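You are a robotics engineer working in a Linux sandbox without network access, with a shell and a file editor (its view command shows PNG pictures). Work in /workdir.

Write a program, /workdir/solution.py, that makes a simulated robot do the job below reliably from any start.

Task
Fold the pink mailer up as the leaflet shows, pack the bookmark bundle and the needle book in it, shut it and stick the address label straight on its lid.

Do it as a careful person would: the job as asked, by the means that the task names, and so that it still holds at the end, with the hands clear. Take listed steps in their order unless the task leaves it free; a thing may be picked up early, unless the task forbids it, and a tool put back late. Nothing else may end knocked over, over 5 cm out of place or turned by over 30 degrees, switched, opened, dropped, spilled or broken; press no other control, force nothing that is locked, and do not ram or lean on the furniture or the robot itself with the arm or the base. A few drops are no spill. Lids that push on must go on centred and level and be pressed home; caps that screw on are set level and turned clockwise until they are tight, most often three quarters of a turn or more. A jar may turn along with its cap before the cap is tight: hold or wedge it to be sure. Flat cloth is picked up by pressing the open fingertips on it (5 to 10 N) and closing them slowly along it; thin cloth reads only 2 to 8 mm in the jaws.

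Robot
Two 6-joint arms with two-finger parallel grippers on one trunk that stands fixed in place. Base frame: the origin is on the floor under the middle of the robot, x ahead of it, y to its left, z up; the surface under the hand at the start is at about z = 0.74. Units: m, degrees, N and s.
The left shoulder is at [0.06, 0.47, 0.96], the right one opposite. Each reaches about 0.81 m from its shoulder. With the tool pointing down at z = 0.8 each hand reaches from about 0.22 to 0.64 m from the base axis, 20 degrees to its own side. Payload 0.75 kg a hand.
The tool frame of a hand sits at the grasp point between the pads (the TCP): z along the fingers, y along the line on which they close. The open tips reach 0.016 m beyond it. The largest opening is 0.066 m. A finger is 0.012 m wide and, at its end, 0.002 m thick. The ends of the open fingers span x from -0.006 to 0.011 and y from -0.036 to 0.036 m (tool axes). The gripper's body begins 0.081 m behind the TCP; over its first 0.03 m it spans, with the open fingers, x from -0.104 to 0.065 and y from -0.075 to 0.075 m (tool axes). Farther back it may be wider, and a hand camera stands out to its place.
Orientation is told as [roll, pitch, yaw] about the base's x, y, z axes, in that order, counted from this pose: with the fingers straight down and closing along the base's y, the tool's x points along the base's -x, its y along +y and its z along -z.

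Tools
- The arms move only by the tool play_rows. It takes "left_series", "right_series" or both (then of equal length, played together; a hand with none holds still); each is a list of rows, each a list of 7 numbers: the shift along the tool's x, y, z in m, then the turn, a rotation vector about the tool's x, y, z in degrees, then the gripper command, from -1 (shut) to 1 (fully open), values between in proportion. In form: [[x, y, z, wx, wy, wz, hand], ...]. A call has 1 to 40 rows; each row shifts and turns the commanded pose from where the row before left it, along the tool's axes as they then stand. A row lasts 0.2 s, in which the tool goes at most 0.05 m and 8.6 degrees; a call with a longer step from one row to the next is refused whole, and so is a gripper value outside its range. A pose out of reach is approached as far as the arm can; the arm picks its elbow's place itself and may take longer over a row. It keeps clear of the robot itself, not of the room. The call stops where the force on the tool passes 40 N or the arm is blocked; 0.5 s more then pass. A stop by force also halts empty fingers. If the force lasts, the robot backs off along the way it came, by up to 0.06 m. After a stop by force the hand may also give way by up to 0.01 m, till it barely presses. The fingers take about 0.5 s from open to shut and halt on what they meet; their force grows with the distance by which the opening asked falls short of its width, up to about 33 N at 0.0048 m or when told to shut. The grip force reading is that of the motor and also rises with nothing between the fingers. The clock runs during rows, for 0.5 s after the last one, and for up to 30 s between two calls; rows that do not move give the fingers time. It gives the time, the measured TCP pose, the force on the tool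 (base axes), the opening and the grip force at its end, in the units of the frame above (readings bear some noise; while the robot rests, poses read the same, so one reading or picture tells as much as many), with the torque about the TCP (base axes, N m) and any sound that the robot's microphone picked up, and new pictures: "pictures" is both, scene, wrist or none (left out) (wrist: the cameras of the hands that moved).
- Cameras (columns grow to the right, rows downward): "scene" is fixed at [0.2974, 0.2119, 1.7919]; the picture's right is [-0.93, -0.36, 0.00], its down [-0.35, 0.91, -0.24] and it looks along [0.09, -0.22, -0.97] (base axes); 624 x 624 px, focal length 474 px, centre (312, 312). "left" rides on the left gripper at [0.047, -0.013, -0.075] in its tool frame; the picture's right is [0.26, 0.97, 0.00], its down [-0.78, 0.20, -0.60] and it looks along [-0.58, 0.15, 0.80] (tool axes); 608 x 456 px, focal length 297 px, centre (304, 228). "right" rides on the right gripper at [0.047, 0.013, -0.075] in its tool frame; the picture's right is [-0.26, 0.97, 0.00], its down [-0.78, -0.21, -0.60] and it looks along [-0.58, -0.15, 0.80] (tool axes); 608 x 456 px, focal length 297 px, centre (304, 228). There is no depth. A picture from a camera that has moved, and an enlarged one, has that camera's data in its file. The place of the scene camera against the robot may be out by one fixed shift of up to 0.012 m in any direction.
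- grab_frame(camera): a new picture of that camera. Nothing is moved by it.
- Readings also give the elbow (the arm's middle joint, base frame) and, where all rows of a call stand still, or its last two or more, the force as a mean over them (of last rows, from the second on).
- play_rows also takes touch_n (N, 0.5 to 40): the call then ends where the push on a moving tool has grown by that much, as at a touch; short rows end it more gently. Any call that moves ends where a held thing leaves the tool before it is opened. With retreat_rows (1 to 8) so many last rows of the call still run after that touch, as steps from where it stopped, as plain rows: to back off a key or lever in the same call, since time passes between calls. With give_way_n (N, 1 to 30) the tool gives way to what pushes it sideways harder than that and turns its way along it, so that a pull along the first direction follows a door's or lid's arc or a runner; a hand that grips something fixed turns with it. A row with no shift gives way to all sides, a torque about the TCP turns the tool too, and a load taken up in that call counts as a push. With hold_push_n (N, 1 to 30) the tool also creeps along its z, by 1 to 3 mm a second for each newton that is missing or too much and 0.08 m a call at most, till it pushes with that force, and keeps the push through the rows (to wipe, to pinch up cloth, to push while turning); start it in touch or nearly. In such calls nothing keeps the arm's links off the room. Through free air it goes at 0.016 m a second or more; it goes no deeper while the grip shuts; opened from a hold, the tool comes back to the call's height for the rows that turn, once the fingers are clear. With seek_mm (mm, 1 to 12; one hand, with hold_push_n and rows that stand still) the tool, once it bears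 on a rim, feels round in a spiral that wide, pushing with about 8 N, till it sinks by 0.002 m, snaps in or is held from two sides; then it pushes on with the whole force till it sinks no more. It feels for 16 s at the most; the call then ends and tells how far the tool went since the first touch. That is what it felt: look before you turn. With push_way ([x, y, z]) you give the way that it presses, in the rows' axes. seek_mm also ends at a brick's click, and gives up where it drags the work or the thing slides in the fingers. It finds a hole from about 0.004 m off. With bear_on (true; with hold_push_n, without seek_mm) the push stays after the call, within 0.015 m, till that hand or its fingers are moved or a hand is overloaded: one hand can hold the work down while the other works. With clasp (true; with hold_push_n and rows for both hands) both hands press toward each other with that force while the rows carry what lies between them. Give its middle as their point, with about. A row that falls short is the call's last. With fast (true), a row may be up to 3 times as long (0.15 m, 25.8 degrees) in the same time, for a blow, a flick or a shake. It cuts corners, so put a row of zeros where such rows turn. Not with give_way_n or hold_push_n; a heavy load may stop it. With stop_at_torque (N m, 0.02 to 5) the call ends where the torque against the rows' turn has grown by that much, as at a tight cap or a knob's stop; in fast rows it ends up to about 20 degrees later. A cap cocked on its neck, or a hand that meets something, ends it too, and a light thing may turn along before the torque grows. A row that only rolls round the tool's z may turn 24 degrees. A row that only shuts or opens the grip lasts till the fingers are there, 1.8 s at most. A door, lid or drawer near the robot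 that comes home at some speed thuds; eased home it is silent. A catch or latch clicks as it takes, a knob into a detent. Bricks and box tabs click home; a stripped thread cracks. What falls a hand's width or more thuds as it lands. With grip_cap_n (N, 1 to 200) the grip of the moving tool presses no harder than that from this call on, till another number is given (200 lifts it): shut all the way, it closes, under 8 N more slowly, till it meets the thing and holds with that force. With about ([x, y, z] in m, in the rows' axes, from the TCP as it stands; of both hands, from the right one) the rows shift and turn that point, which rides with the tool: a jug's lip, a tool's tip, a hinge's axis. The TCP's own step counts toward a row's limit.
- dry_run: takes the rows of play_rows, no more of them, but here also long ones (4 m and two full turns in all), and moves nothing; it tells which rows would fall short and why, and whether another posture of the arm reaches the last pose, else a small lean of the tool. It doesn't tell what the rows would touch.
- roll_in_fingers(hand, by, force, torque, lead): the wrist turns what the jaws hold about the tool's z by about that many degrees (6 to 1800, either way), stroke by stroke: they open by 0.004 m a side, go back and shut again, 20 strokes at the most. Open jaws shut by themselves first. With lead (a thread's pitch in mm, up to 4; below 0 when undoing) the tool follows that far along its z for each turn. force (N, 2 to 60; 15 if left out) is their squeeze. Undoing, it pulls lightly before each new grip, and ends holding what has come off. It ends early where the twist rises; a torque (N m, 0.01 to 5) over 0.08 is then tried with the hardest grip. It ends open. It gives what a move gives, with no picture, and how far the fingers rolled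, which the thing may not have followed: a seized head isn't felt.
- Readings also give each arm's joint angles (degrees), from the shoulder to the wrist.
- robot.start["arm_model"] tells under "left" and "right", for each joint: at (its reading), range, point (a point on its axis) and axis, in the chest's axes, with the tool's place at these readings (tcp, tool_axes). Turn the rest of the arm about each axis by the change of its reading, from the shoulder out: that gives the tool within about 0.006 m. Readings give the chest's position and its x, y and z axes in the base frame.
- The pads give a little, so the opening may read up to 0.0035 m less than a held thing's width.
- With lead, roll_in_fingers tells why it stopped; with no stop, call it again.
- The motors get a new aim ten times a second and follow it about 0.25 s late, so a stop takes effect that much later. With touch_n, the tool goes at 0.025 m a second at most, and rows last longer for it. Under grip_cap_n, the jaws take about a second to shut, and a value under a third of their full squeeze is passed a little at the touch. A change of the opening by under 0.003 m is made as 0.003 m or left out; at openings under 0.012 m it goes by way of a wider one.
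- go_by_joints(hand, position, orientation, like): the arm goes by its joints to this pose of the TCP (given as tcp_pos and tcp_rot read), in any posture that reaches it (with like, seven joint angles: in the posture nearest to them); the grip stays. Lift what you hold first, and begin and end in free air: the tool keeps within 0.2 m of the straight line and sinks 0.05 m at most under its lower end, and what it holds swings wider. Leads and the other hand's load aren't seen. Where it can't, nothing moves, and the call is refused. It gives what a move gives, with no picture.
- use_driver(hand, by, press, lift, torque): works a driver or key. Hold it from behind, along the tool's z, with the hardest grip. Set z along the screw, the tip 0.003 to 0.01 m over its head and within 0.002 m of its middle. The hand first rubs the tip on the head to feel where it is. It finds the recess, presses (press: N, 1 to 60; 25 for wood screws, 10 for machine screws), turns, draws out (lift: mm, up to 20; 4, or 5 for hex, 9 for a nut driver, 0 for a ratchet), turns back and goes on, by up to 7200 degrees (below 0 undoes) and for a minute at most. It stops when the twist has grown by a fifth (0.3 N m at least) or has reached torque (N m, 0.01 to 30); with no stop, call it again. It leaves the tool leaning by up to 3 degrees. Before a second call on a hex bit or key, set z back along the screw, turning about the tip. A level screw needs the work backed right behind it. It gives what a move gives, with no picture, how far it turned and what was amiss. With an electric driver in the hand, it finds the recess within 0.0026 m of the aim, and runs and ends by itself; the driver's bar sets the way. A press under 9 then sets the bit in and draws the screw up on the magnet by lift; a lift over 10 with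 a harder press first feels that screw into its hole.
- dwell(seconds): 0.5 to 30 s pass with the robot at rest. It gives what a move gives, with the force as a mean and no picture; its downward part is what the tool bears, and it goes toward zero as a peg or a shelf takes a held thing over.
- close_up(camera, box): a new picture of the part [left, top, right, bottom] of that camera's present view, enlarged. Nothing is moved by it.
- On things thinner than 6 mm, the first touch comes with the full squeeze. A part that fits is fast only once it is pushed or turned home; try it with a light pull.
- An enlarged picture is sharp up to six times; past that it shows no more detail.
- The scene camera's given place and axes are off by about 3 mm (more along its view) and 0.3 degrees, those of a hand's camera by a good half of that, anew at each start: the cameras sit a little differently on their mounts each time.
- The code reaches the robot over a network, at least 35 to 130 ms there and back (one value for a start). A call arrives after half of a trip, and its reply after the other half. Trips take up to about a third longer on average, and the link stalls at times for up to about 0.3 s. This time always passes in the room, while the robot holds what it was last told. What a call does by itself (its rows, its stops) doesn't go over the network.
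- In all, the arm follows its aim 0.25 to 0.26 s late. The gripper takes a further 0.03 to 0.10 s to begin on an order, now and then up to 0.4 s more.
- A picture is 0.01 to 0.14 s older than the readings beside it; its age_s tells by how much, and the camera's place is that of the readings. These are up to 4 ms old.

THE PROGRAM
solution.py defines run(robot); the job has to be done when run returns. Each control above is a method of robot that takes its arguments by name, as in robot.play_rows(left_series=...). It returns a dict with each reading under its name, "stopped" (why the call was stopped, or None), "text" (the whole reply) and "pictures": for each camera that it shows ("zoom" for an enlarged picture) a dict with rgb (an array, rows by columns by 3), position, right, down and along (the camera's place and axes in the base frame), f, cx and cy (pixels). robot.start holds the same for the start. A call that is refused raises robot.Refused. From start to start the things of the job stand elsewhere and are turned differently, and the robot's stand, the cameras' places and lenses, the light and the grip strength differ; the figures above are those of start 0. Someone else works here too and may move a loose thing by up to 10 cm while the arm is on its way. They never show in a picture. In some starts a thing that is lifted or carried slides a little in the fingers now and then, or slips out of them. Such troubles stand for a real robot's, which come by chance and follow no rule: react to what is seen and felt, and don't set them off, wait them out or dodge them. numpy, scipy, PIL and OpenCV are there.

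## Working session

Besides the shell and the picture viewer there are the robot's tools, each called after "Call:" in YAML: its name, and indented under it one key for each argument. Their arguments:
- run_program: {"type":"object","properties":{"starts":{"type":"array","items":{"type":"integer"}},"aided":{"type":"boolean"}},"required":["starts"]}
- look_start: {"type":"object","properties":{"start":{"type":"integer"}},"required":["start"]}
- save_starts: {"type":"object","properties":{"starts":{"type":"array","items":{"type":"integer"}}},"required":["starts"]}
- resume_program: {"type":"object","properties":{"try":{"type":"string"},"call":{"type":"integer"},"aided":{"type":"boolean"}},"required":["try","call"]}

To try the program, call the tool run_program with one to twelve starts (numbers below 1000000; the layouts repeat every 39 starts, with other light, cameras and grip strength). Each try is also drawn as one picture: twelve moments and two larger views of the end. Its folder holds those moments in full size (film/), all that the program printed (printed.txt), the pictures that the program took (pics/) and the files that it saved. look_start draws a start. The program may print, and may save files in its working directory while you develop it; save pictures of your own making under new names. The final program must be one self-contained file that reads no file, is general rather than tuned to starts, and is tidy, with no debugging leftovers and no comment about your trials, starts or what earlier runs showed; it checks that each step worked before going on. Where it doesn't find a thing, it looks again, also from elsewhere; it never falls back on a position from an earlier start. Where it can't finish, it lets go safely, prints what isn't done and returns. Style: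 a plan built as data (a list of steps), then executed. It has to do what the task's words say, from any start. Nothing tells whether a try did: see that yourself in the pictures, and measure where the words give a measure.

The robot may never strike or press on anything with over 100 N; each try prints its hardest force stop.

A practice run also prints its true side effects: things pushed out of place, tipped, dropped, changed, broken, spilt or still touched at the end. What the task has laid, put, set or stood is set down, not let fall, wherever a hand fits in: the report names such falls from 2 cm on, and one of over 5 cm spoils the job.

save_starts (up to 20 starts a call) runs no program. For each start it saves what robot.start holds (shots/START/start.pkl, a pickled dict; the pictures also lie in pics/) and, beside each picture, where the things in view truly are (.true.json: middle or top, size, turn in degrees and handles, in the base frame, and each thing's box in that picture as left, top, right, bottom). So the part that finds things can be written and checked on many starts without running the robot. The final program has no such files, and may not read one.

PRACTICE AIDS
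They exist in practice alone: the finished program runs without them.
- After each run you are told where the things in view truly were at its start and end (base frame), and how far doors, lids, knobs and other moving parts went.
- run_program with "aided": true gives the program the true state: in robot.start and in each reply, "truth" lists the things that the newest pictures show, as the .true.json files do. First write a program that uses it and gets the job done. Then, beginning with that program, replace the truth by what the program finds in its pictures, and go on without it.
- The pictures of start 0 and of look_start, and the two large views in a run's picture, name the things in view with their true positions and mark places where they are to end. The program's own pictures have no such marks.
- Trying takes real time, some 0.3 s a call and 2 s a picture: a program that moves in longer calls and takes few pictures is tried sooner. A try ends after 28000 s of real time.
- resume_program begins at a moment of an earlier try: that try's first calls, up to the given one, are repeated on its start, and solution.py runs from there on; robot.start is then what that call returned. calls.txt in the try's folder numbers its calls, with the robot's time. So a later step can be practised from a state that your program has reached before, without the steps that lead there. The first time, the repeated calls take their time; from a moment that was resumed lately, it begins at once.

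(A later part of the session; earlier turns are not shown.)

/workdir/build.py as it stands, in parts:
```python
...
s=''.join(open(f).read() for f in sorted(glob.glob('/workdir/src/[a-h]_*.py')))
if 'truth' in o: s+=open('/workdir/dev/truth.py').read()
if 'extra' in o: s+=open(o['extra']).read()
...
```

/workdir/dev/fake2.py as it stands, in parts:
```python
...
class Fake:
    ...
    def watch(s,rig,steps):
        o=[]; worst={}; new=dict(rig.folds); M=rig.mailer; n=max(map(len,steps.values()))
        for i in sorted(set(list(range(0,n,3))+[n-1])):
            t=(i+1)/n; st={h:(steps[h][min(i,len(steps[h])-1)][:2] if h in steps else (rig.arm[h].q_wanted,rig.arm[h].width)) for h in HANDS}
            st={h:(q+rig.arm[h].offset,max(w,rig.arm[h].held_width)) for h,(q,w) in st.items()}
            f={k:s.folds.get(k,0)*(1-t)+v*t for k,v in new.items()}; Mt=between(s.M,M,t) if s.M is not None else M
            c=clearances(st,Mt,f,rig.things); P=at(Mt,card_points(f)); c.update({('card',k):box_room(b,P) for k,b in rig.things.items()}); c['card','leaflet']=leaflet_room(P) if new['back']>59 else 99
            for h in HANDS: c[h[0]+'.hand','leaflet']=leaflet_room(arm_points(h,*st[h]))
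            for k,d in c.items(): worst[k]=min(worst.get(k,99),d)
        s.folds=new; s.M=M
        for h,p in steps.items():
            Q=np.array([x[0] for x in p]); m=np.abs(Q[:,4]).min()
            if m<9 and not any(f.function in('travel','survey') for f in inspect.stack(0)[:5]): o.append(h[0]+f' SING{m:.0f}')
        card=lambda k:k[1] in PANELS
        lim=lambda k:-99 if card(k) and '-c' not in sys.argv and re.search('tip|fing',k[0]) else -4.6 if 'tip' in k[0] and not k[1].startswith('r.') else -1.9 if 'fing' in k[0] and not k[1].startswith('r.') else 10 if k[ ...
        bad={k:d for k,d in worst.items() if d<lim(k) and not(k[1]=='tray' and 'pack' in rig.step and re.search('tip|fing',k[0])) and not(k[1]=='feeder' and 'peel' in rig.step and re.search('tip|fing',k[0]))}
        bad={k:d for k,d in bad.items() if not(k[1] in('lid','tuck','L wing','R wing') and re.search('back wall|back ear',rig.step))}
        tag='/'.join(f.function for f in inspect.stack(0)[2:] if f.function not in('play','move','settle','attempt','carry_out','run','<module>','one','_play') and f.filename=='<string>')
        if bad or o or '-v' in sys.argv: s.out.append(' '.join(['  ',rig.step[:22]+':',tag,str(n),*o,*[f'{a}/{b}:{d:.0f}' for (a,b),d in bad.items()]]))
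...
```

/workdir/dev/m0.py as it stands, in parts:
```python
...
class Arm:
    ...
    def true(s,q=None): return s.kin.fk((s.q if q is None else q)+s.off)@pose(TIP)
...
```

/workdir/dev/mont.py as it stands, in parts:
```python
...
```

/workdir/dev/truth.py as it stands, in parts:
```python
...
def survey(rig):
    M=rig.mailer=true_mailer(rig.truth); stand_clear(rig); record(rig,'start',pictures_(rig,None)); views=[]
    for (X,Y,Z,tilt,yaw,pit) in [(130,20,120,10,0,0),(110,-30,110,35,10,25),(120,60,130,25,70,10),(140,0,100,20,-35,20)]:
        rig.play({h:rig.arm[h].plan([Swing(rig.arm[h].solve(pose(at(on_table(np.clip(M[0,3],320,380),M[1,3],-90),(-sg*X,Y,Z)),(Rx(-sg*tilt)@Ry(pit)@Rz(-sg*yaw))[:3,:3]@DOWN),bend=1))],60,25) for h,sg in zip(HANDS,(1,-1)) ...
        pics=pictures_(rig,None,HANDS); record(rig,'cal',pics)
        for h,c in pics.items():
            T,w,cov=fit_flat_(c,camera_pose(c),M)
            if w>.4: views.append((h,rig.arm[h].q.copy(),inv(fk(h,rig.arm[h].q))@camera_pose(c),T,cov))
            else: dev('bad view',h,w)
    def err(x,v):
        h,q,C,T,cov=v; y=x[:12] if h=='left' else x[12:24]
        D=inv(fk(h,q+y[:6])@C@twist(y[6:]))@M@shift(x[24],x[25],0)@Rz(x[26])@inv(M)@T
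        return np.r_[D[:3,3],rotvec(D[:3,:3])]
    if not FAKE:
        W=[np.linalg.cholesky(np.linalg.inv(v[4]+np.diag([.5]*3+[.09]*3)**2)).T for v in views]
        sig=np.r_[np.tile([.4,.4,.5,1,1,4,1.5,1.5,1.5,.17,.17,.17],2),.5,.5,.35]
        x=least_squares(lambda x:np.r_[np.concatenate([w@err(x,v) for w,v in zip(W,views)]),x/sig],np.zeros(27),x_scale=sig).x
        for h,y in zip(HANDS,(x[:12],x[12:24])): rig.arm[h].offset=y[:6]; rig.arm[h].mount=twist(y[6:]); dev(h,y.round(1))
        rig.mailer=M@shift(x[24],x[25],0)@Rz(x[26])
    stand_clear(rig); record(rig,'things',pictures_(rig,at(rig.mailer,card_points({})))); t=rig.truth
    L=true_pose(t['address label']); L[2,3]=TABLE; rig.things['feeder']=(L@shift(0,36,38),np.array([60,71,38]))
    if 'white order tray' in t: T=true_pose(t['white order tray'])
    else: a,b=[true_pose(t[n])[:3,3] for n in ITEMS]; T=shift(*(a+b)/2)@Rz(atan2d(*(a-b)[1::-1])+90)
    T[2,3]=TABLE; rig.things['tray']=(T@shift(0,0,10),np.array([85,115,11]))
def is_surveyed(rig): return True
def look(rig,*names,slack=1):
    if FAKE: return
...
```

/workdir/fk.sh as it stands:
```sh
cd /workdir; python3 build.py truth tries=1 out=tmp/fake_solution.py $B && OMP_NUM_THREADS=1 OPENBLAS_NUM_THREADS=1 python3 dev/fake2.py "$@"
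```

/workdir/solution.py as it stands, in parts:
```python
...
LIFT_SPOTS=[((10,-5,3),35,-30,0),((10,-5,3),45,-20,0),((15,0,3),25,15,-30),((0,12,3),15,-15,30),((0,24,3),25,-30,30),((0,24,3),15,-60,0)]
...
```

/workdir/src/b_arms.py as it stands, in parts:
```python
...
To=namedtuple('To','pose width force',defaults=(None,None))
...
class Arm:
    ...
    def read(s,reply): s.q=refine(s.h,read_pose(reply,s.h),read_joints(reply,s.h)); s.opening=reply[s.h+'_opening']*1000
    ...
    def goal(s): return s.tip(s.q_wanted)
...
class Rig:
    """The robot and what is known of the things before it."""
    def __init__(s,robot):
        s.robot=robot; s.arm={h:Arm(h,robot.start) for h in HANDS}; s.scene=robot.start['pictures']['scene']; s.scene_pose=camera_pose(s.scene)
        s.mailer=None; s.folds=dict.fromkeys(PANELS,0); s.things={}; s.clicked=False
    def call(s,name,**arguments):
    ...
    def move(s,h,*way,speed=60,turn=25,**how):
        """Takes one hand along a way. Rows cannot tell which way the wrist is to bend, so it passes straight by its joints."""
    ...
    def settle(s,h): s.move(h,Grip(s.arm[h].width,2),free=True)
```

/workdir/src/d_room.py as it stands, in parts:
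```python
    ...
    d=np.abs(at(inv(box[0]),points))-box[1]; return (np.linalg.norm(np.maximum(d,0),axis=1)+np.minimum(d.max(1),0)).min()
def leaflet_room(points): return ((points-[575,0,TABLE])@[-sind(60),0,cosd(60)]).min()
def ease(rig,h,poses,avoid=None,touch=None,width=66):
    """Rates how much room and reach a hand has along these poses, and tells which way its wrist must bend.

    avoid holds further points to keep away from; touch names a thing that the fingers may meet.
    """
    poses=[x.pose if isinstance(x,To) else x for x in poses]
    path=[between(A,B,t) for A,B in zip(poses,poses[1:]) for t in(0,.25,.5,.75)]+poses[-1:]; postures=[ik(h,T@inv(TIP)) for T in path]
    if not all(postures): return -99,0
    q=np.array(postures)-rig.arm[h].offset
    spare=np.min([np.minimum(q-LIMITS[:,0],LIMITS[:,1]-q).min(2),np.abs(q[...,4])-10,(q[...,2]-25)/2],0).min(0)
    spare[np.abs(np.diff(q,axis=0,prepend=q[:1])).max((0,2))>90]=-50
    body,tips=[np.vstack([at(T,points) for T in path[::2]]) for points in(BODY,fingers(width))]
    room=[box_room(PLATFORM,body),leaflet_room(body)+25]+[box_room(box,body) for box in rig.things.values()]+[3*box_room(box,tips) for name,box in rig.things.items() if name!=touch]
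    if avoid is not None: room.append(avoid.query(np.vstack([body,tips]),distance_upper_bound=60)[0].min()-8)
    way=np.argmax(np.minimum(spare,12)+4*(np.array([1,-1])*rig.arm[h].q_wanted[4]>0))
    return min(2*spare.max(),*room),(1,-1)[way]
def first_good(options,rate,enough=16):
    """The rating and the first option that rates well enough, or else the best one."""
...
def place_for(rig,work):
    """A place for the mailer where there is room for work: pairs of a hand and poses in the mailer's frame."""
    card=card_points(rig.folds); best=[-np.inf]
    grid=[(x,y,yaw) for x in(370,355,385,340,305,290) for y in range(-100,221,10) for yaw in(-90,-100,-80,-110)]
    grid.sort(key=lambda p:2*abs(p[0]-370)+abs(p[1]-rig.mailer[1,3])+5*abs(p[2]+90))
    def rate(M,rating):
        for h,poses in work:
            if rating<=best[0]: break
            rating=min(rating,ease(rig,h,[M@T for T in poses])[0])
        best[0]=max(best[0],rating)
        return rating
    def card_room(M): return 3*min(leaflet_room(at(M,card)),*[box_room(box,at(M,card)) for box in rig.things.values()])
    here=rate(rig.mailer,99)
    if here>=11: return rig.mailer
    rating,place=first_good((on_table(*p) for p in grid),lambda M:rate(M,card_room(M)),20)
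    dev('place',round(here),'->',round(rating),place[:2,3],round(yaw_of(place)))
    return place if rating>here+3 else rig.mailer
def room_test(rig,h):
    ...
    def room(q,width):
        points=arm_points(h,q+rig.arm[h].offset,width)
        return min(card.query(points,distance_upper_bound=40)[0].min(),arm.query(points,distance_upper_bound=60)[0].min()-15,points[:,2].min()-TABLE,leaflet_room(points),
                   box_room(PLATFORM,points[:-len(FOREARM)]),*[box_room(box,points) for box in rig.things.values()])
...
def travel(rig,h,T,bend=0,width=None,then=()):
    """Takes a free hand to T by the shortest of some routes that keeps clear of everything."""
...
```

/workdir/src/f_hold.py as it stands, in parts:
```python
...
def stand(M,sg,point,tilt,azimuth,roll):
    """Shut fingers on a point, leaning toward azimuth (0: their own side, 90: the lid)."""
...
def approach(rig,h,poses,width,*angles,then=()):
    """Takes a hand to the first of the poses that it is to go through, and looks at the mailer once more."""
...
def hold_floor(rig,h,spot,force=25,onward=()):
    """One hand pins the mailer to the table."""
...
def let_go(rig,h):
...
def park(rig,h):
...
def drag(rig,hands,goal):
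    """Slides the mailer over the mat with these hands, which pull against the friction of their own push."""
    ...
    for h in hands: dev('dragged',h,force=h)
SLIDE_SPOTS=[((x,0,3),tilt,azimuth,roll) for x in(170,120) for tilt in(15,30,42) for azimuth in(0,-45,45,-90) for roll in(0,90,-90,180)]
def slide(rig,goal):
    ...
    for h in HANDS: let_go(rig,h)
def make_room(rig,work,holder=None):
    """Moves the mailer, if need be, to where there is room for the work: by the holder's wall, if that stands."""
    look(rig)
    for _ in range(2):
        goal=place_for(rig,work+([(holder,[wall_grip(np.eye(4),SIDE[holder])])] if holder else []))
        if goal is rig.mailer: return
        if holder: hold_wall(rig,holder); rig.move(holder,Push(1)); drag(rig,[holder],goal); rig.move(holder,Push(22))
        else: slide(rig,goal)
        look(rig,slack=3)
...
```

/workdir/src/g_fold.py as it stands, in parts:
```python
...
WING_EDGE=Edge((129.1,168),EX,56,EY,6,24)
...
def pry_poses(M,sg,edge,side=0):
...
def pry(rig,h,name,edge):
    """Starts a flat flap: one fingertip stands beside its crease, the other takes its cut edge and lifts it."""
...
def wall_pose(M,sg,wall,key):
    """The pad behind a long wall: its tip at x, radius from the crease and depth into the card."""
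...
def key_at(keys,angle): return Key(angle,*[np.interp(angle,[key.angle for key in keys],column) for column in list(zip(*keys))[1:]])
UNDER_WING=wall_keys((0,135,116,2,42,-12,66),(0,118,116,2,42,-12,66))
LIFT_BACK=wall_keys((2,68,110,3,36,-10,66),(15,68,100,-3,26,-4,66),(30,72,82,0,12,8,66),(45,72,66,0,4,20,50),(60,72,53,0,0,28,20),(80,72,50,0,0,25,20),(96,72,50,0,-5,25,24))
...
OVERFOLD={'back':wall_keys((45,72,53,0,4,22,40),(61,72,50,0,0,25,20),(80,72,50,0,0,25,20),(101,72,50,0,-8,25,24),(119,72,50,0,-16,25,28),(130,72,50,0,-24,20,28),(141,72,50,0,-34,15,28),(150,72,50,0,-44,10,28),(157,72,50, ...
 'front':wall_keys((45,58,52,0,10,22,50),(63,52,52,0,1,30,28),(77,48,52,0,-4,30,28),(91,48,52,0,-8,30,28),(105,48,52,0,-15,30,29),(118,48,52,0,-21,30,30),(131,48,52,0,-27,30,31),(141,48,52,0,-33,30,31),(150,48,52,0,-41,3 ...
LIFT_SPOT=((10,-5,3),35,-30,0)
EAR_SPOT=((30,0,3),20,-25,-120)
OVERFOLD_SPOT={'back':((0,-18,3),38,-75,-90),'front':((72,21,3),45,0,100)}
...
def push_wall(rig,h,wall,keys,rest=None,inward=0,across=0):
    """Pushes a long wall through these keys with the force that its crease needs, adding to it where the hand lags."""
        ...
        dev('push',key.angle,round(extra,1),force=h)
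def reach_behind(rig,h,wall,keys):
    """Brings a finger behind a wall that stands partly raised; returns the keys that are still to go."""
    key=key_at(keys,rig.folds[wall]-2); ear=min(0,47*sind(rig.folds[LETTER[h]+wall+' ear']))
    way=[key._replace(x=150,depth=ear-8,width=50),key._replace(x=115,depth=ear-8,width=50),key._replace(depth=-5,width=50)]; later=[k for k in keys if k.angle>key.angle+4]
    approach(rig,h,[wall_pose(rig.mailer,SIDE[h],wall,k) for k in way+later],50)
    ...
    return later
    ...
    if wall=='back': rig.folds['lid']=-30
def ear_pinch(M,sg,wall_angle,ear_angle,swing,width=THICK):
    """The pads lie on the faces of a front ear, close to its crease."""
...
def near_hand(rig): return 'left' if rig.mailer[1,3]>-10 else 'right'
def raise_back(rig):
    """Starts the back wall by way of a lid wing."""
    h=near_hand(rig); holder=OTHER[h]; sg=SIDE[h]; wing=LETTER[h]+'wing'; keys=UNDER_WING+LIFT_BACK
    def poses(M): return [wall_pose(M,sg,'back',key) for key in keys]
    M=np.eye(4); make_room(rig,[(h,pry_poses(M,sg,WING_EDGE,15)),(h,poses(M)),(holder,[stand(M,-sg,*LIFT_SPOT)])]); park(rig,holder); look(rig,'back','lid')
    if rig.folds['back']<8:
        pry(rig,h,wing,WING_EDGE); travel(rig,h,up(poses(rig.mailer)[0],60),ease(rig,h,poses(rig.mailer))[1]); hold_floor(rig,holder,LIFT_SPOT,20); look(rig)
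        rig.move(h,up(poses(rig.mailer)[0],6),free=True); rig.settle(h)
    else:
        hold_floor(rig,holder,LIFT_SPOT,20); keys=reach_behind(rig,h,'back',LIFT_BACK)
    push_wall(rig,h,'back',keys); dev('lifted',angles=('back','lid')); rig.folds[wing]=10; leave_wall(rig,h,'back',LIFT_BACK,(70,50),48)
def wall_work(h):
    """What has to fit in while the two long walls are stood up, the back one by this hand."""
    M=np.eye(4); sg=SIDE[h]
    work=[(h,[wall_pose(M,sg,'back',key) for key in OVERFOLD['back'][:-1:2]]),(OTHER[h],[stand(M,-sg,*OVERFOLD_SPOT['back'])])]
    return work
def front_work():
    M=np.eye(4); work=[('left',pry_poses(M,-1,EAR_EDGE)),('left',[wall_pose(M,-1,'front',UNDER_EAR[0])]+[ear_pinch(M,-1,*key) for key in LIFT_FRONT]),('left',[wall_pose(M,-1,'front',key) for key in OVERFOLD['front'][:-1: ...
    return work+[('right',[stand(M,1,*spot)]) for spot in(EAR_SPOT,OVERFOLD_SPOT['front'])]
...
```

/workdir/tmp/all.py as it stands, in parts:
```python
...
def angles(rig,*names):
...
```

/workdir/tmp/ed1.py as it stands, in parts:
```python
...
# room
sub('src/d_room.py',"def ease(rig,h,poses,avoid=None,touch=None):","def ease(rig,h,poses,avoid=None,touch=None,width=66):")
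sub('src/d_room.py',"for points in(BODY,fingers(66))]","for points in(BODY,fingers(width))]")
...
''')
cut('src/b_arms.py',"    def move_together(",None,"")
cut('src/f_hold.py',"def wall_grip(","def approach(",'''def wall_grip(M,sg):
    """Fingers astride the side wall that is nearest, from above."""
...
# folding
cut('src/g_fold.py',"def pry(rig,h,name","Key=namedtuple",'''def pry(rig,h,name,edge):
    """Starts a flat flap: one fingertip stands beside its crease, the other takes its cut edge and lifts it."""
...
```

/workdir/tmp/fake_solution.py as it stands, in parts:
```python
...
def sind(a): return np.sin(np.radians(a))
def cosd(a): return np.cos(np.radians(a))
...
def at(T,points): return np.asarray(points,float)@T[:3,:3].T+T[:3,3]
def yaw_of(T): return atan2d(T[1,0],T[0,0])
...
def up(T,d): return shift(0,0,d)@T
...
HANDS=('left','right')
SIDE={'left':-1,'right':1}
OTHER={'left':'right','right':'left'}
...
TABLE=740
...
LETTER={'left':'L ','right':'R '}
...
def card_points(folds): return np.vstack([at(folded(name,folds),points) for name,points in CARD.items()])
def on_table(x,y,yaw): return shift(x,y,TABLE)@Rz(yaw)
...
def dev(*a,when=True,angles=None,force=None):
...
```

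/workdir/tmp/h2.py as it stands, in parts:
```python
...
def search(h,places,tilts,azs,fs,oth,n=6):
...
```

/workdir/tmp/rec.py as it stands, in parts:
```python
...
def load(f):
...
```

```bash
cd /workdir; cat > tmp/l1.py <<'EOF'
import json,glob,numpy as np
for n in range(39):
    t={}
    for f in glob.glob(f'shots/{n}/pics/*.true.json'): t.update({x['name']:x for x in json.load(open(f))['things']})
    g=lambda k:[v for m,v in t.items() if k in m]
    f=lambda x:'%4.0f %4.0f %4.0f'%(x['centre'][0]*1e3,x['centre'][1]*1e3,x['yaw'])
    L=g('leaflet')
    print(n,'M',f(t['pink mailer']),'| leaf',*[f(x) for x in L[:1]],'| tray',*[f(x) for x in g('white order tray')],'| lab',f(t['address label']))
print(L, list(t))
EOF
python3 tmp/l1.py | cut -c1-900
```

```text
0 M  357  -19 -114 | leaf | tray  501  318  132 | lab  399 -416  -65
1 M  324    1  -99 | leaf | tray | lab  363 -390  -95
2 M  287  -28  -96 | leaf | tray | lab  384 -386  -76
3 M  345  -40 -106 | leaf | tray | lab  432 -420  -82
4 M  344  -38 -114 | leaf | tray | lab  412 -400  -98
5 M  324  -48  -97 | leaf | tray  483  297    3 | lab  393 -399  -56
6 M  338    9  -82 | leaf | tray  357  346 -176 | lab  356 -395  -91
7 M  341  -89  -82 | leaf | tray | lab  412 -387  -97
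8 M  382  -66 -112 | leaf | tray | lab  440 -378 -112
9 M  325  -47  -73 | leaf | tray | lab  373 -362  -91
10 M  313   62  -68 | leaf | tray  479  414   23 | lab  365 -323  -80
11 M  300  -16  -98 | leaf | tray | lab  370 -407  -89
12 M  293  -63 -110 | leaf | tray | lab  386 -423  -77
13 M  332  -12 -103 | leaf | tray  509  362   93 | lab  378 -301  -90
14 M  363  -47  -75 | leaf | tray  416  339  111 | lab  379 -325  -86
15 M  355   21  -85 | leaf | tray | lab  392 -383  -79
16 M  374   -1  -63 | leaf | tray  507  284   84 | lab  418 -375 -106
17 M  367   27 -118 | leaf | tray  388  377  175 | lab  378 -294  -82
18 M  384  -12 -114 | leaf | tray  529  356 -116 | lab  388 -380  -71
19 M  271   55  -99 | leaf | tray  345  385   -8 | lab  337 -350  -98
20 M  366   15  -72 | leaf | tray | lab  368 -289  -74
21 M  258  -22 -116 | leaf | tray | lab  310 -371  -88
22 M  256   65  -74 | leaf | tray | lab  336 -269  -75
23 M  277  -27 -113 | leaf | tray | lab  319 -408  -83
24 M  380  101  -79 | leaf | tray  483  418  -86 | lab  429 -276 -107
25 M  267   12  -87 | leaf | tray  394  337 -139 | lab  307 -376 -118
26 M  316  -56 -108 | leaf | tray | lab  366 -324  -91
27 M  321    7 -106 | leaf | tray | lab  382 -319  -66
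28 M  258  -25 -109 | leaf | tray  324  408 -165 | lab  339 -346 -101
29 M  287  121 -108 | leaf | tray | lab  331 -293 -100
30 M  319  105  -94 | leaf | tray | lab  345 -236 -110
31 M  379   10  -90 | leaf | tray | lab  383 -269  -84
32 M  362   46  -95 | leaf | tray  402  452  -22 | lab  393 -313  -56
33 M  240   45  -88 | leaf | tray | lab  315 -334  -58
34 M  318  169  -65 | leaf | tray  388  482 -116 | lab  359 -224 -106
35 M  302   72 -119 | leaf | tray  353  428  140 | lab  365 -264  -77
36 M  238   94  -64 | leaf | tray  429  375   84 | lab  313 -281  -83
37 M  285  -29  -83 | leaf | tray | lab  387 -335 -108
38 M  347   43 -109 | leaf | tray  426  443  -48 | lab  400 -295  -89
[] ['pink mailer', 'bookmark bundle', 'pink mailer inside', 'needle book', 'address label', 'white order tray', 'pink mailer right front ear', 'pink mailer right outer wall', 'pink mailer right wall top', 'pink mailer front wall', 'pink mailer left inner wall', 'pink mailer right inner wall', 'pink mailer right back ear', 'pink mailer back wall', 'pink mailer left wall top', 'pink mailer left outer wall']
```

```bash
cd /workdir; python3 dev/mont.py tmp/m.png 3 0.75 shots/17/pics/*scene.png shots/21/pics/*scene.png shots/36/pics/*scene.png shots/7/pics/*scene.png shots/33/pics/*scene.png shots/31/pics/*scene.png
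```

```text
(no output)
```

View /workdir/tmp/m.png

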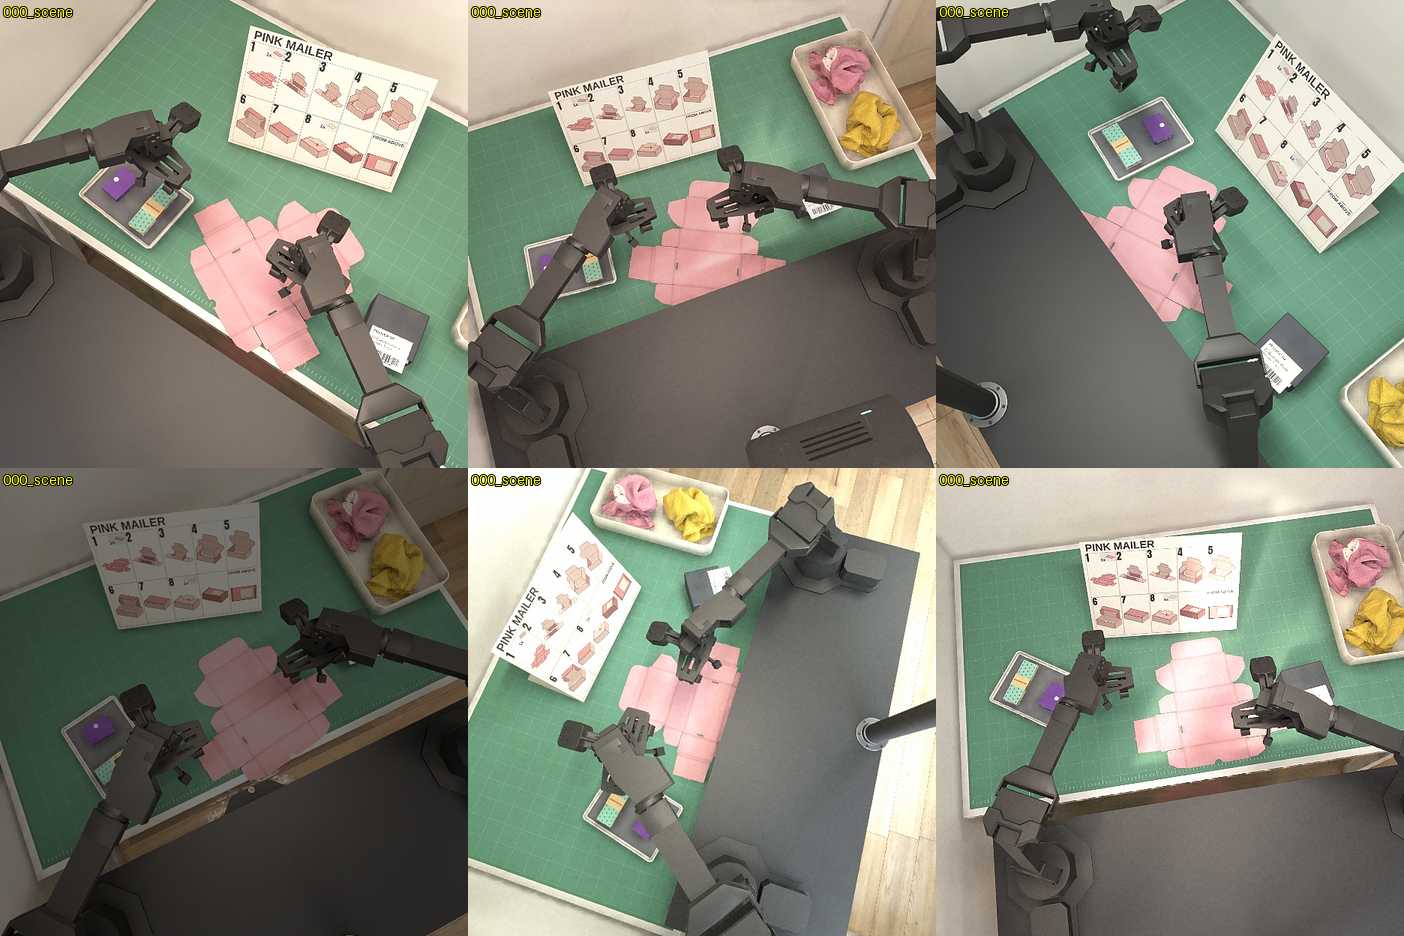

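```bash
cd /workdir; cat > tmp/ed2.py <<'EOF'
import sys; sys.path.insert(0,'/workdir/tmp'); from sub import *
sub('src/d_room.py',"def leaflet_room(points): return ((points-[575,0,TABLE])@[-sind(60),0,cosd(60)]).min()",'''def leaflet_room(rig,points):
    """The leaflet leans away from the far end of the work area."""
    return ((points-[rig.far_end,0,TABLE])@[-sind(60),0,cosd(60)]).min()''')
s=open('/workdir/src/d_room.py').read().replace("leaflet_room(body)","leaflet_room(rig,body)").replace("leaflet_room(at","leaflet_room(rig,at").replace("leaflet_room(points),","leaflet_room(rig,points),"); open('/workdir/src/d_room.py','w').write(s)
s=open('/workdir/dev/fake2.py').read().replace("leaflet_room(","leaflet_room(rig,").replace("re.search('back wall|back ear',rig.step)","re.search('back ear',rig.step)"); open('/workdir/dev/fake2.py','w').write(s)
sub('src/b_arms.py',"s.things={};","s.things={}; s.far_end=575;")
sub('dev/truth.py',"np.array([85,115,11]))\n","np.array([85,115,11]))\n    rig.far_end=max(575,at(rig.mailer,card_points({}))[:,0].max()+10)\n")
sub('src/f_hold.py',"for azimuth in(0,-45,45,-90)","for azimuth in(0,45,-45,80)")
cut('src/g_fold.py',"def reach_behind(","def ear_pinch(",'''def way_behind(keys,angle,ear=0):
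    """The keys that bring a finger from the side behind a long wall and its ear, which stand at these angles."""
    key=key_at(keys,angle-2)._replace(width=50); high=key._replace(depth=min(0,47*sind(ear))-8,slope=key.slope+6,swing=max(key.swing,32))
    return [high._replace(x=150),high._replace(x=115),key._replace(depth=-5)]
def reach_behind(rig,h,wall,keys):
    """Brings a finger behind a wall that stands partly raised; returns the keys that are still to go."""
    def way(): return way_behind(keys,rig.folds[wall],rig.folds[LETTER[h]+wall+' ear'])
    approach(rig,h,[wall_pose(rig.mailer,SIDE[h],wall,key) for key in way()+keys[-3:]],50,wall)
    rig.move(h,*[wall_pose(rig.mailer,SIDE[h],wall,key) for key in way()])
    return [key for key in keys if key.angle>rig.folds[wall]+2]
def leave_wall(rig,h,wall,keys,angles,rest,ear):
    """Lets a long wall spring back through these angles, and takes the hand away from it."""
    push_wall(rig,h,wall,[key_at(keys,angle)._replace(width=38) for angle in angles],rest); rig.folds.update({wall:rest-3,'L '+wall+' ear':ear,'R '+wall+' ear':ear})
    way=way_behind(keys,rest-3,ear); way[-1]=way[-1]._replace(depth=way[0].depth)
    rig.move(h,*[To(wall_pose(rig.mailer,SIDE[h],wall,key),46,(0,0,0)) for key in way[::-1]])
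def overfold(rig,h,wall):
    """Bends a long wall far past upright and keeps it there a while, so that it springs back to upright."""
    push_wall(rig,h,wall,reach_behind(rig,h,wall,OVERFOLD[wall]),inward=3.5,across=.6*(wall=='front')); dev('overfolded',angles=wall); rig.call('dwell',seconds=30)
    if wall=='back': rig.folds['lid']=-30
    leave_wall(rig,h,wall,OVERFOLD[wall],(125,91),88,-22)
''')
sub('src/g_fold.py',"LIFT_BACK,(70,50),48)","OVERFOLD['back'],(75,55),50,0)")
sub('src/g_fold.py',"""    work=[(h,[wall_pose(M,sg,'back',key) for key in OVERFOLD['back'][:-1:2]]),(OTHER[h],[stand(M,-sg,*OVERFOLD_SPOT['back'])])]
    return work
""","""    return [(h,[wall_pose(M,sg,'back',key) for key in way_behind(OVERFOLD['back'],47)[:1]+OVERFOLD['back'][:-1:2]]),(OTHER[h],[stand(M,-sg,*OVERFOLD_SPOT['back'])])]
""")
sub('src/g_fold.py',"[wall_pose(M,-1,'front',key) for key in OVERFOLD['front'][:-1:3]]","[wall_pose(M,-1,'front',key) for key in way_behind(OVERFOLD['front'],43)[:1]+OVERFOLD['front'][:-1:3]]")
sub('src/g_fold.py',"[(h,pry_poses(M,sg,WING_EDGE,15)),(h,poses(M)),","[(h,pry_poses(M,sg,WING_EDGE,15)),(h,poses(M)+[wall_pose(M,sg,'back',way_behind(OVERFOLD['back'],47)[0])]),")
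EOF
python3 tmp/ed2.py; python3 build.py truth out=tmp/fake_solution.py; cat > tmp/r3.py <<'EOF'
import sys; sys.argv=['x']; exec(open('/workdir/dev/fake2.py').read().split("if __name__")[0])
rig=Rig(Fake(24)); rig.far_end=600
M=np.eye(4)
for h in('left',):
  sg=SIDE[h]; W={'pry0':(h,pry_poses(M,sg,WING_EDGE,0)),'pry15':(h,pry_poses(M,sg,WING_EDGE,15)),'pry30':(h,pry_poses(M,sg,WING_EDGE,30)),'under':(h,[wall_pose(M,sg,'back',k) for k in UNDER_WING]),'lift':(h,[wall_pose(M,sg,'back',k) for k in LIFT_BACK]),'way':(h,[wall_pose(M,sg,'back',k) for k in way_behind(OVERFOLD['back'],47)]),'spot':(OTHER[h],[stand(M,-sg,*LIFT_SPOT)]),'spot2':(OTHER[h],[stand(M,-sg,(10,-5,3),35,-10,0)])}
  print(' '*16,*['%6s'%k for k in W])
  for x in(290,320):
    for y in(-40,20,80,150):
      for yaw in(-75,-90,-105):
        print('%4d %4d %5d '%(x,y,yaw),*['%6.0f'%min(99,ease(rig,hh,[on_table(x,y,yaw)@T for T in P])[0]) for hh,P in W.values()])
EOF
python3 tmp/r3.py
```

```text
                   pry0  pry15  pry30  under   lift    way   spot  spot2
 290  -40   -75      -5     14     23     27     33     55      2     28
 290  -40   -90     -99    -99     14     42     44     42     -9      7
 290  -40  -105     -99    -99      2     30     25     23     -1     -9
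 290   20   -75      27     36     42     38     37     59     -3     28
 290   20   -90       3     24     36     50     51     48    -11      4
 290   20  -105     -99     10     29     40     34     32     -1    -16
 290   80   -75      43     42     38     49     37     62      5     32
 290   80   -90      29     42     26     58     55     52      4     10
 290   80  -105      13     34     18     48     40     38     -1      1
 290  150   -75      57     29     25     59     37     63     22     27
 290  150   -90      46     34     12     68     57     55      7     25
 290  150  -105      37     42      2     53     42     42     -1      8
 320  -40   -75     -99     -1     15     26     31     51      5     34
 320  -40   -90     -99    -99      3     45     39     37    -13     11
 320  -40  -105     -99    -99    -99     20     16     15      1     -9
 320   20   -75      15     28     36     37     43     56      3     34
 320   20   -90     -99     13     29     53     46     43    -11     10
 320   20  -105     -99     -9     22     28     27     25      9    -11
 320   80   -75      34     44     38     47     54     59     11     39
 320   80   -90      18     35     27     59     50     47      6     16
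 320   80  -105      -6     25     22     28     33     31     23      5
 320  150   -75      49     34     25     58     62     60     27     21
 320  150   -90      38     41     13     62     52     50     28     27
 320  150  -105      28     44      6     28     38     36     23     28
```

```bash
cd /workdir; cat > tmp/ed3.py <<'EOF'
import sys; sys.path.insert(0,'/workdir/tmp'); from sub import *
sub('src/g_fold.py',"LIFT_SPOT=((10,-5,3),35,-30,0)\n","LIFT_SPOTS=[((20,0,3),tilt,azimuth,roll) for tilt in(35,48,20) for azimuth in(-30,-5,-55) for roll in(0,-50,-100,180)]\n")
cut('src/g_fold.py',"def raise_back(","def wall_work(",'''def raise_back(rig):
    """Starts the back wall by way of a lid wing."""
    h=near_hand(rig); holder=OTHER[h]; sg=SIDE[h]; wing=LETTER[h]+'wing'; keys=UNDER_WING+LIFT_BACK
    def poses(M): return [wall_pose(M,sg,'back',key) for key in keys+way_behind(OVERFOLD['back'],47)[:1]]
    make_room(rig,[(h,pry_poses(np.eye(4),sg,WING_EDGE,22)),(h,poses(np.eye(4)))]); park(rig,holder); look(rig,'back','lid')
    spot=best_spot(rig,holder,LIFT_SPOTS,{'back':104})
    if rig.folds['back']<8:
        pry(rig,h,wing,WING_EDGE); travel(rig,h,up(poses(rig.mailer)[0],60),ease(rig,h,poses(rig.mailer))[1]); hold_floor(rig,holder,spot,20); look(rig)
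        rig.move(h,up(poses(rig.mailer)[0],6),free=True); rig.settle(h)
    else:
        hold_floor(rig,holder,spot,20); keys=reach_behind(rig,h,'back',LIFT_BACK)
    push_wall(rig,h,'back',keys); dev('lifted',angles=('back','lid')); rig.folds[wing]=10; leave_wall(rig,h,'back',OVERFOLD['back'],(75,55),50,0)
''')
cut('src/f_hold.py',"SLIDE_SPOTS=","def make_room(",'''def best_spot(rig,h,spots,folds,goal=None):
    """A spot for shut fingers that keeps the hand clear of the card with these folds, and that it can take to goal."""
    card=at(rig.mailer,card_points(folds)); raised=cKDTree(np.vstack([card[card[:,2]>TABLE+12],[0,0,0]]))
    def rate(spot):
        T=stand(rig.mailer,SIDE[h],*spot); end=T if goal is None else stand(goal,SIDE[h],*spot)
        return min(ease(rig,h,[up(T,40),T,end],width=0)[0],ease(rig,h,[T],raised,width=0)[0])
    rating,spot=first_good(spots,rate); dev('spot',h,round(rating),spot); dev('tight spot',h,round(rating),spot,when=rating<8)
    return spot
SLIDE_SPOTS=[((x,0,3),tilt,azimuth,roll) for x in(170,120) for tilt in(15,30,42) for azimuth in(0,45,-45,80) for roll in(0,90,-90,180)]
def slide(rig,goal):
    """Both hands press on the flat sides of the blank and slide it to goal."""
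    for h in HANDS: park(rig,h)
    for h in HANDS: spot=best_spot(rig,h,SLIDE_SPOTS,rig.folds,goal); hold_floor(rig,h,spot,14,[stand(goal,SIDE[h],*spot)])
    drag(rig,HANDS,goal)
    for h in HANDS: let_go(rig,h)
''')
sub('src/d_room.py',"round(yaw_of(place)))\n","round(yaw_of(place))); dev('tight place',round(rating),when=rating<9)\n")
EOF
python3 tmp/ed3.py; B="stop=6" sh fk.sh > tmp/fk.txt; grep -v "D405/lid" tmp/fk.txt | cut -c1-170 | head -150
```

```text
0: sim 403s flips 4
  raise the back wall: tight spot left -5 ((20, 0, 3), 48, -30, 180)
   raise the back wall: travel/approach/hold_floor/raise_back 37 l.D405/table:2
   raise the back wall: approach/hold_floor/raise_back 2 l.D405/table:2
   raise the back wall: hold_floor/raise_back 7 l.D405/table:-10
   raise the back wall: raise_back 5 l.D405/table:-10
   raise the back wall: raise_back 2 l.D405/table:-10
   raise the back wall: push_wall/raise_back 1 l.D405/table:-10
   raise the back wall: push_wall/raise_back 3 l.D405/table:-10
   raise the back wall: push_wall/raise_back 7 l.D405/table:-10
   raise the back wall: push_wall/raise_back 7 l.D405/table:-10
   raise the back wall: push_wall/raise_back 8 l.D405/table:-10
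   raise the back wall: push_wall/raise_back 7 l.D405/table:-10
   raise the back wall: push_wall/raise_back 6 l.D405/table:-10
   raise the back wall: push_wall/raise_back 7 l.D405/table:-10
   raise the back wall: push_wall/raise_back 5 l.D405/table:-10
   raise the back wall: push_wall/leave_wall/raise_back 7 l.D405/table:-10
   raise the back wall: push_wall/leave_wall/raise_back 7 l.D405/table:-10
   raise the back wall: leave_wall/raise_back 9 l.D405/table:-10
   stand the back wall up: let_go/park/slide/make_room/pin/stand_back 5 l.D405/table:-10
  stand the back wall up: tight way right -2
   stand the back wall up: push_wall/overfold/stand_back 6 l.rail/lid:-9 l.rail/tuck:-5
   stand the back wall up: push_wall/overfold/stand_back 4 l.rail/lid:-14 l.rail/tuck:-10
   stand the back wall up: push_wall/overfold/stand_back 5 l.rail/lid:-14 l.rail/tuck:-12 l.cam/lid:-14 l.D405/tuck:-11 l.wrist/tuck:-13
   stand the back wall up: push_wall/overfold/stand_back 5 l.rail/lid:-14 l.rail/tuck:-14 l.cam/lid:-14 l.cam/tuck:-1 l.cam/L wing:-1 l.D405/tuck:-15 l.wrist/tuck:-13
   stand the back wall up: push_wall/overfold/stand_back 4 l.rail/lid:-14 l.rail/tuck:-15 l.cam/lid:-15 l.cam/tuck:-5 l.cam/L wing:-1 l.D405/tuck:-14 l.wrist/tuck:-9
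   stand the back wall up: push_wall/overfold/stand_back 1 l.rail/lid:-11 l.rail/tuck:-14 l.cam/lid:-6 l.D405/tuck:-1
   stand the back wall up: push_wall/leave_wall/overfold/stand_back 14 l.rail/lid:-15 l.rail/tuck:-14 l.cam/lid:-14 l.cam/tuck:-8 l.cam/L wing:-1 l.D405/tuck:-15 l.wrist/
  raise the front wall: tight way right -3
1: sim 413s flips 7
  raise the back wall: tight spot right -4 ((20, 0, 3), 48, -30, -50)
   stand the back wall up: push_wall/overfold/stand_back 6 l.rail/lid:-9 l.rail/tuck:-5
   stand the back wall up: push_wall/overfold/stand_back 4 l.rail/lid:-14 l.rail/tuck:-10
   stand the back wall up: push_wall/overfold/stand_back 5 l.rail/lid:-14 l.rail/tuck:-12 l.cam/lid:-14 l.D405/tuck:-11 l.wrist/tuck:-13
   stand the back wall up: push_wall/overfold/stand_back 5 l.rail/lid:-14 l.rail/tuck:-14 l.cam/lid:-14 l.cam/tuck:-1 l.cam/L wing:-0 l.D405/tuck:-15 l.wrist/tuck:-13
   stand the back wall up: push_wall/overfold/stand_back 4 l.rail/lid:-14 l.rail/tuck:-15 l.cam/lid:-15 l.cam/tuck:-5 l.cam/L wing:-1 l.D405/tuck:-14 l.wrist/tuck:-9
   stand the back wall up: push_wall/overfold/stand_back 1 l.rail/lid:-11 l.rail/tuck:-14 l.cam/lid:-6 l.D405/tuck:-1
   stand the back wall up: push_wall/leave_wall/overfold/stand_back 14 l.rail/lid:-15 l.rail/tuck:-14 l.cam/lid:-14 l.cam/tuck:-8 l.D405/tuck:-15 l.wrist/tuck:-12
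  raise the front wall: tight way right 0
   fold the left front ea: drag/slide/make_room/pin/steady/fold_ear 9 r.rail/feeder:3
2: sim 396s flips 4
  raise the back wall: tight spot left -5 ((20, 0, 3), 48, -30, 180)
   raise the back wall: travel/approach/hold_floor/raise_back 37 l.rail/robot:9 l.D405/table:2
   raise the back wall: approach/hold_floor/raise_back 2 l.rail/robot:9 l.D405/table:2
   raise the back wall: hold_floor/raise_back 7 l.rail/robot:9 l.D405/table:-10
   raise the back wall: raise_back 5 l.rail/robot:9 l.D405/table:-10
   raise the back wall: raise_back 2 l.rail/robot:9 l.D405/table:-10
   raise the back wall: push_wall/raise_back 1 l.rail/robot:9 l.D405/table:-10
   raise the back wall: push_wall/raise_back 3 l.rail/robot:9 l.D405/table:-10
   raise the back wall: push_wall/raise_back 7 l.rail/robot:9 l.D405/table:-10
   raise the back wall: push_wall/raise_back 7 l.rail/robot:9 l.D405/table:-10
   raise the back wall: push_wall/raise_back 8 l.rail/robot:9 l.D405/table:-10
   raise the back wall: push_wall/raise_back 7 l.rail/robot:9 l.D405/table:-10
   raise the back wall: push_wall/raise_back 6 l.rail/robot:9 l.D405/table:-10
   raise the back wall: push_wall/raise_back 7 l.rail/robot:9 l.D405/table:-10
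   raise the back wall: push_wall/raise_back 5 l.rail/robot:9 l.D405/table:-10
   raise the back wall: push_wall/leave_wall/raise_back 7 l.rail/robot:9 l.D405/table:-10
   raise the back wall: push_wall/leave_wall/raise_back 7 l.rail/robot:9 l.D405/table:-10
   raise the back wall: leave_wall/raise_back 9 l.rail/robot:9 l.D405/table:-10
   stand the back wall up: let_go/park/slide/make_room/pin/stand_back 5 l.rail/robot:-0 l.D405/table:-10 l.D405/robot:5
   stand the back wall up: travel/park/slide/make_room/pin/stand_back 39 l.rail/robot:-0 l.D405/robot:5
   stand the back wall up: drag/slide/make_room/pin/stand_back 10 card/tray:3
   stand the back wall up: push_wall/overfold/stand_back 6 r.rail/lid:-9 r.rail/tuck:-5
   stand the back wall up: push_wall/overfold/stand_back 4 r.rail/lid:-14 r.rail/tuck:-10
   stand the back wall up: push_wall/overfold/stand_back 5 r.rail/lid:-14 r.rail/tuck:-12 r.cam/lid:-14 r.D405/tuck:-11 r.wrist/tuck:-13
   stand the back wall up: push_wall/overfold/stand_back 5 r.rail/lid:-14 r.rail/tuck:-14 r.cam/lid:-14 r.cam/tuck:-1 r.cam/R wing:-0 r.D405/tuck:-15 r.wrist/tuck:-13
   stand the back wall up: push_wall/overfold/stand_back 4 r.rail/lid:-14 r.rail/tuck:-15 r.cam/lid:-15 r.cam/tuck:-5 r.cam/R wing:-1 r.D405/tuck:-14 r.wrist/tuck:-9
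   stand the back wall up: push_wall/overfold/stand_back 1 r.rail/lid:-11 r.rail/tuck:-14 r.cam/lid:-6 r.D405/tuck:-1
   stand the back wall up: push_wall/leave_wall/overfold/stand_back 14 r.rail/lid:-15 r.rail/tuck:-14 r.cam/lid:-14 r.cam/tuck:-8 r.D405/tuck:-15 r.wrist/tuck:-12
  raise the front wall: tight way right -7
   fold the left front ea: let_go/slide/make_room/pin/steady/fold_ear 5 r.cam/feeder:-1
   fold the left front ea: travel/park/pin/steady/fold_ear 13 r.cam/feeder:-1
   fold the left front ea: travel/approach/hold_floor/pin/steady/fold_ear 40 r.cam/feeder:-1
3: sim 388s flips 4
  raise the back wall: tight spot left 8 ((20, 0, 3), 48, -55, -50)
   stand the back wall up: push_wall/overfold/stand_back 6 l.rail/lid:-9 l.rail/tuck:-5
   stand the back wall up: push_wall/overfold/stand_back 4 l.rail/lid:-14 l.rail/tuck:-10
   stand the back wall up: push_wall/overfold/stand_back 5 l.rail/lid:-14 l.rail/tuck:-12 l.cam/lid:-14 l.D405/tuck:-11 l.wrist/tuck:-13
   stand the back wall up: push_wall/overfold/stand_back 5 l.rail/lid:-14 l.rail/tuck:-14 l.cam/lid:-14 l.cam/tuck:-1 l.cam/L wing:-1 l.D405/tuck:-15 l.wrist/tuck:-13
   stand the back wall up: push_wall/overfold/stand_back 4 l.rail/lid:-14 l.rail/tuck:-15 l.cam/lid:-15 l.cam/tuck:-5 l.cam/L wing:-1 l.D405/tuck:-14 l.wrist/tuck:-9
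   stand the back wall up: push_wall/overfold/stand_back 1 l.rail/lid:-11 l.rail/tuck:-14 l.cam/lid:-6 l.D405/tuck:-1
   stand the back wall up: push_wall/leave_wall/overfold/stand_back 14 l.rail/lid:-15 l.rail/tuck:-14 l.cam/lid:-14 l.cam/tuck:-8 l.cam/L wing:-1 l.D405/tuck:-15 l.wrist/
  fold the left front ea: tight place 5
  fold the left front ea: tight place 5
4: sim 387s flips 4
  raise the back wall: tight spot left -1 ((20, 0, 3), 48, -55, -50)
   stand the back wall up: push_wall/overfold/stand_back 6 l.rail/lid:-9 l.rail/tuck:-5
   stand the back wall up: push_wall/overfold/stand_back 4 l.rail/lid:-14 l.rail/tuck:-10
   stand the back wall up: push_wall/overfold/stand_back 5 l.rail/lid:-14 l.rail/tuck:-12 l.cam/lid:-14 l.D405/tuck:-11 l.wrist/tuck:-13
   stand the back wall up: push_wall/overfold/stand_back 5 l.rail/lid:-14 l.rail/tuck:-14 l.cam/lid:-14 l.cam/tuck:-1 l.cam/L wing:-1 l.D405/tuck:-15 l.wrist/tuck:-13
   stand the back wall up: push_wall/overfold/stand_back 4 l.rail/lid:-14 l.rail/tuck:-15 l.cam/lid:-15 l.cam/tuck:-5 l.cam/L wing:-1 l.D405/tuck:-14 l.wrist/tuck:-9
   stand the back wall up: push_wall/overfold/stand_back 1 l.rail/lid:-11 l.rail/tuck:-14 l.cam/lid:-6 l.D405/tuck:-1
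   stand the back wall up: push_wall/leave_wall/overfold/stand_back 14 l.rail/lid:-15 l.rail/tuck:-14 l.cam/lid:-14 l.cam/tuck:-8 l.cam/L wing:-1 l.D405/tuck:-15 l.wrist/
5: sim 393s flips 6
  raise the back wall: tight spot left 6 ((20, 0, 3), 48, -55, -50)
   stand the back wall up: let_go/park/slide/make_room/pin/stand_back 5 l.rail/robot:3
   stand the back wall up: travel/park/slide/make_room/pin/stand_back 21 l.rail/robot:3
   stand the back wall up: drag/slide/make_room/pin/stand_back 10 card/tray:-2
   stand the back wall up: push_wall/overfold/stand_back 6 r.rail/lid:-9 r.rail/tuck:-5
   stand the back wall up: push_wall/overfold/stand_back 4 r.rail/lid:-14 r.rail/tuck:-10
   stand the back wall up: push_wall/overfold/stand_back 5 r.rail/lid:-14 r.rail/tuck:-12 r.cam/lid:-14 r.D405/tuck:-11 r.wrist/tuck:-13
   stand the back wall up: push_wall/overfold/stand_back 5 r.rail/lid:-14 r.rail/tuck:-14 r.cam/lid:-14 r.cam/tuck:-1 r.cam/R wing:-0 r.D405/tuck:-15 r.wrist/tuck:-13
   stand the back wall up: push_wall/overfold/stand_back 4 r.rail/lid:-14 r.rail/tuck:-15 r.cam/lid:-15 r.cam/tuck:-5 r.cam/R wing:-1 r.D405/tuck:-14 r.wrist/tuck:-9
   stand the back wall up: push_wall/overfold/stand_back 1 r.rail/lid:-11 r.rail/tuck:-14 r.cam/lid:-6 r.D405/tuck:-1
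   stand the back wall up: push_wall/leave_wall/overfold/stand_back 14 r.rail/lid:-15 r.rail/tuck:-14 r.cam/lid:-14 r.cam/tuck:-8 r.D405/tuck:-15 r.wrist/tuck:-12
  raise the front wall: tight way right -7
6: sim 412s flips 7
  raise the back wall: tight spot right -4 ((20, 0, 3), 48, -30, -50)
   stand the back wall up: push_wall/overfold/stand_back 6 l.rail/lid:-9 l.rail/tuck:-5
   stand the back wall up: push_wall/overfold/stand_back 4 l.rail/lid:-14 l.rail/tuck:-10
   stand the back wall up: push_wall/overfold/stand_back 5 l.rail/lid:-14 l.rail/tuck:-12 l.cam/lid:-14 l.D405/tuck:-11 l.wrist/tuck:-13
   stand the back wall up: push_wall/overfold/stand_back 5 l.rail/lid:-14 l.rail/tuck:-14 l.cam/lid:-14 l.cam/tuck:-1 l.cam/L wing:-0 l.D405/tuck:-15 l.wrist/tuck:-13
   stand the back wall up: push_wall/overfold/stand_back 4 l.rail/lid:-14 l.rail/tuck:-15 l.cam/lid:-15 l.cam/tuck:-5 l.cam/L wing:-1 l.D405/tuck:-14 l.wrist/tuck:-9
   stand the back wall up: push_wall/overfold/stand_back 1 l.rail/lid:-11 l.rail/tuck:-14 l.cam/lid:-6 l.D405/tuck:-1
   stand the back wall up: push_wall/leave_wall/overfold/stand_back 14 l.rail/lid:-15 l.rail/tuck:-14 l.cam/lid:-14 l.cam/tuck:-8 l.D405/tuck:-15 l.wrist/tuck:-12
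  raise the front wall: tight way right -1
7: sim 66s flips 0
  raise the back wall: tight spot left -5 ((20, 0, 3), 48, -30, 180)
  raise the back wall: TROUBLE the left hand cannot reach [305.  10. 773.]
  raise the back wall: NOT DONE raise the back wall
FAILED 1 raise the back wall
8: sim 402s flips 4
  raise the back wall: tight spot left -5 ((20, 0, 3), 48, -30, 180)
   raise the back wall: travel/approach/hold_floor/raise_back 37 l.rail/robot:9 l.D405/table:2
   raise the back wall: approach/hold_floor/raise_back 2 l.rail/robot:9 l.D405/table:2
   raise the back wall: hold_floor/raise_back 7 l.rail/robot:9 l.D405/table:-10
   raise the back wall: raise_back 5 l.rail/robot:9 l.D405/table:-10
   raise the back wall: raise_back 2 l.rail/robot:9 l.D405/table:-10
   raise the back wall: push_wall/raise_back 1 l.rail/robot:9 l.D405/table:-10
   raise the back wall: push_wall/raise_back 3 l.rail/robot:9 l.D405/table:-10
   raise the back wall: push_wall/raise_back 7 l.rail/robot:9 l.D405/table:-10
   raise the back wall: push_wall/raise_back 7 l.rail/robot:9 l.D405/table:-10
   raise the back wall: push_wall/raise_back 8 l.rail/robot:9 l.D405/table:-10
   raise the back wall: push_wall/raise_back 7 l.rail/robot:9 l.D405/table:-10
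   raise the back wall: push_wall/raise_back 6 l.rail/robot:9 l.D405/table:-10
   raise the back wall: push_wall/raise_back 7 l.rail/robot:9 l.D405/table:-10
   raise the back wall: push_wall/raise_back 5 l.rail/robot:9 l.D405/table:-10
   raise the back wall: push_wall/leave_wall/raise_back 7 l.rail/robot:9 l.D405/table:-10
   raise the back wall: push_wall/leave_wall/raise_back 7 l.rail/robot:9 l.D405/table:-10
   raise the back wall: leave_wall/raise_back 9 l.rail/robot:9 l.D405/table:-10
   stand the back wall up: let_go/park/slide/make_room/pin/stand_back 5 l.rail/robot:-0 l.D405/table:-10 l.D405/robot:5
   stand the back wall up: travel/park/slide/make_room/pin/stand_back 39 l.rail/robot:-0 l.D405/robot:5
   stand the back wall up: push_wall/overfold/stand_back 6 l.rail/lid:-9 l.rail/tuck:-5
   stand the back wall up: push_wall/overfold/stand_back 4 l.rail/lid:-14 l.rail/tuck:-10
   stand the back wall up: push_wall/overfold/stand_back 5 l.rail/lid:-14 l.rail/tuck:-12 l.cam/lid:-14 l.D405/tuck:-11 l.wrist/tuck:-13
   stand the back wall up: push_wall/overfold/stand_back 5 l.rail/lid:-14 l.rail/tuck:-14 l.cam/lid:-14 l.cam/tuck:-1 l.cam/L wing:-1 l.D405/tuck:-15 l.wrist/tuck:-13
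   stand the back wall up: push_wall/overfold/stand_back 4 l.rail/lid:-14 l.rail/tuck:-15 l.cam/lid:-15 l.cam/tuck:-5 l.cam/L wing:-1 l.D405/tuck:-14 l.wrist/tuck:-9
   stand the back wall up: push_wall/overfold/stand_back 1 l.rail/lid:-11 l.rail/tuck:-14 l.cam/lid:-6 l.D405/tuck:-1
   stand the back wall up: push_wall/leave_wall/overfold/stand_back 14 l.rail/lid:-15 l.rail/tuck:-14 l.cam/lid:-14 l.cam/tuck:-8 l.cam/L wing:-1 l.D405/tuck:-15 l.wrist/
  raise the front wall: tight way right -3
```

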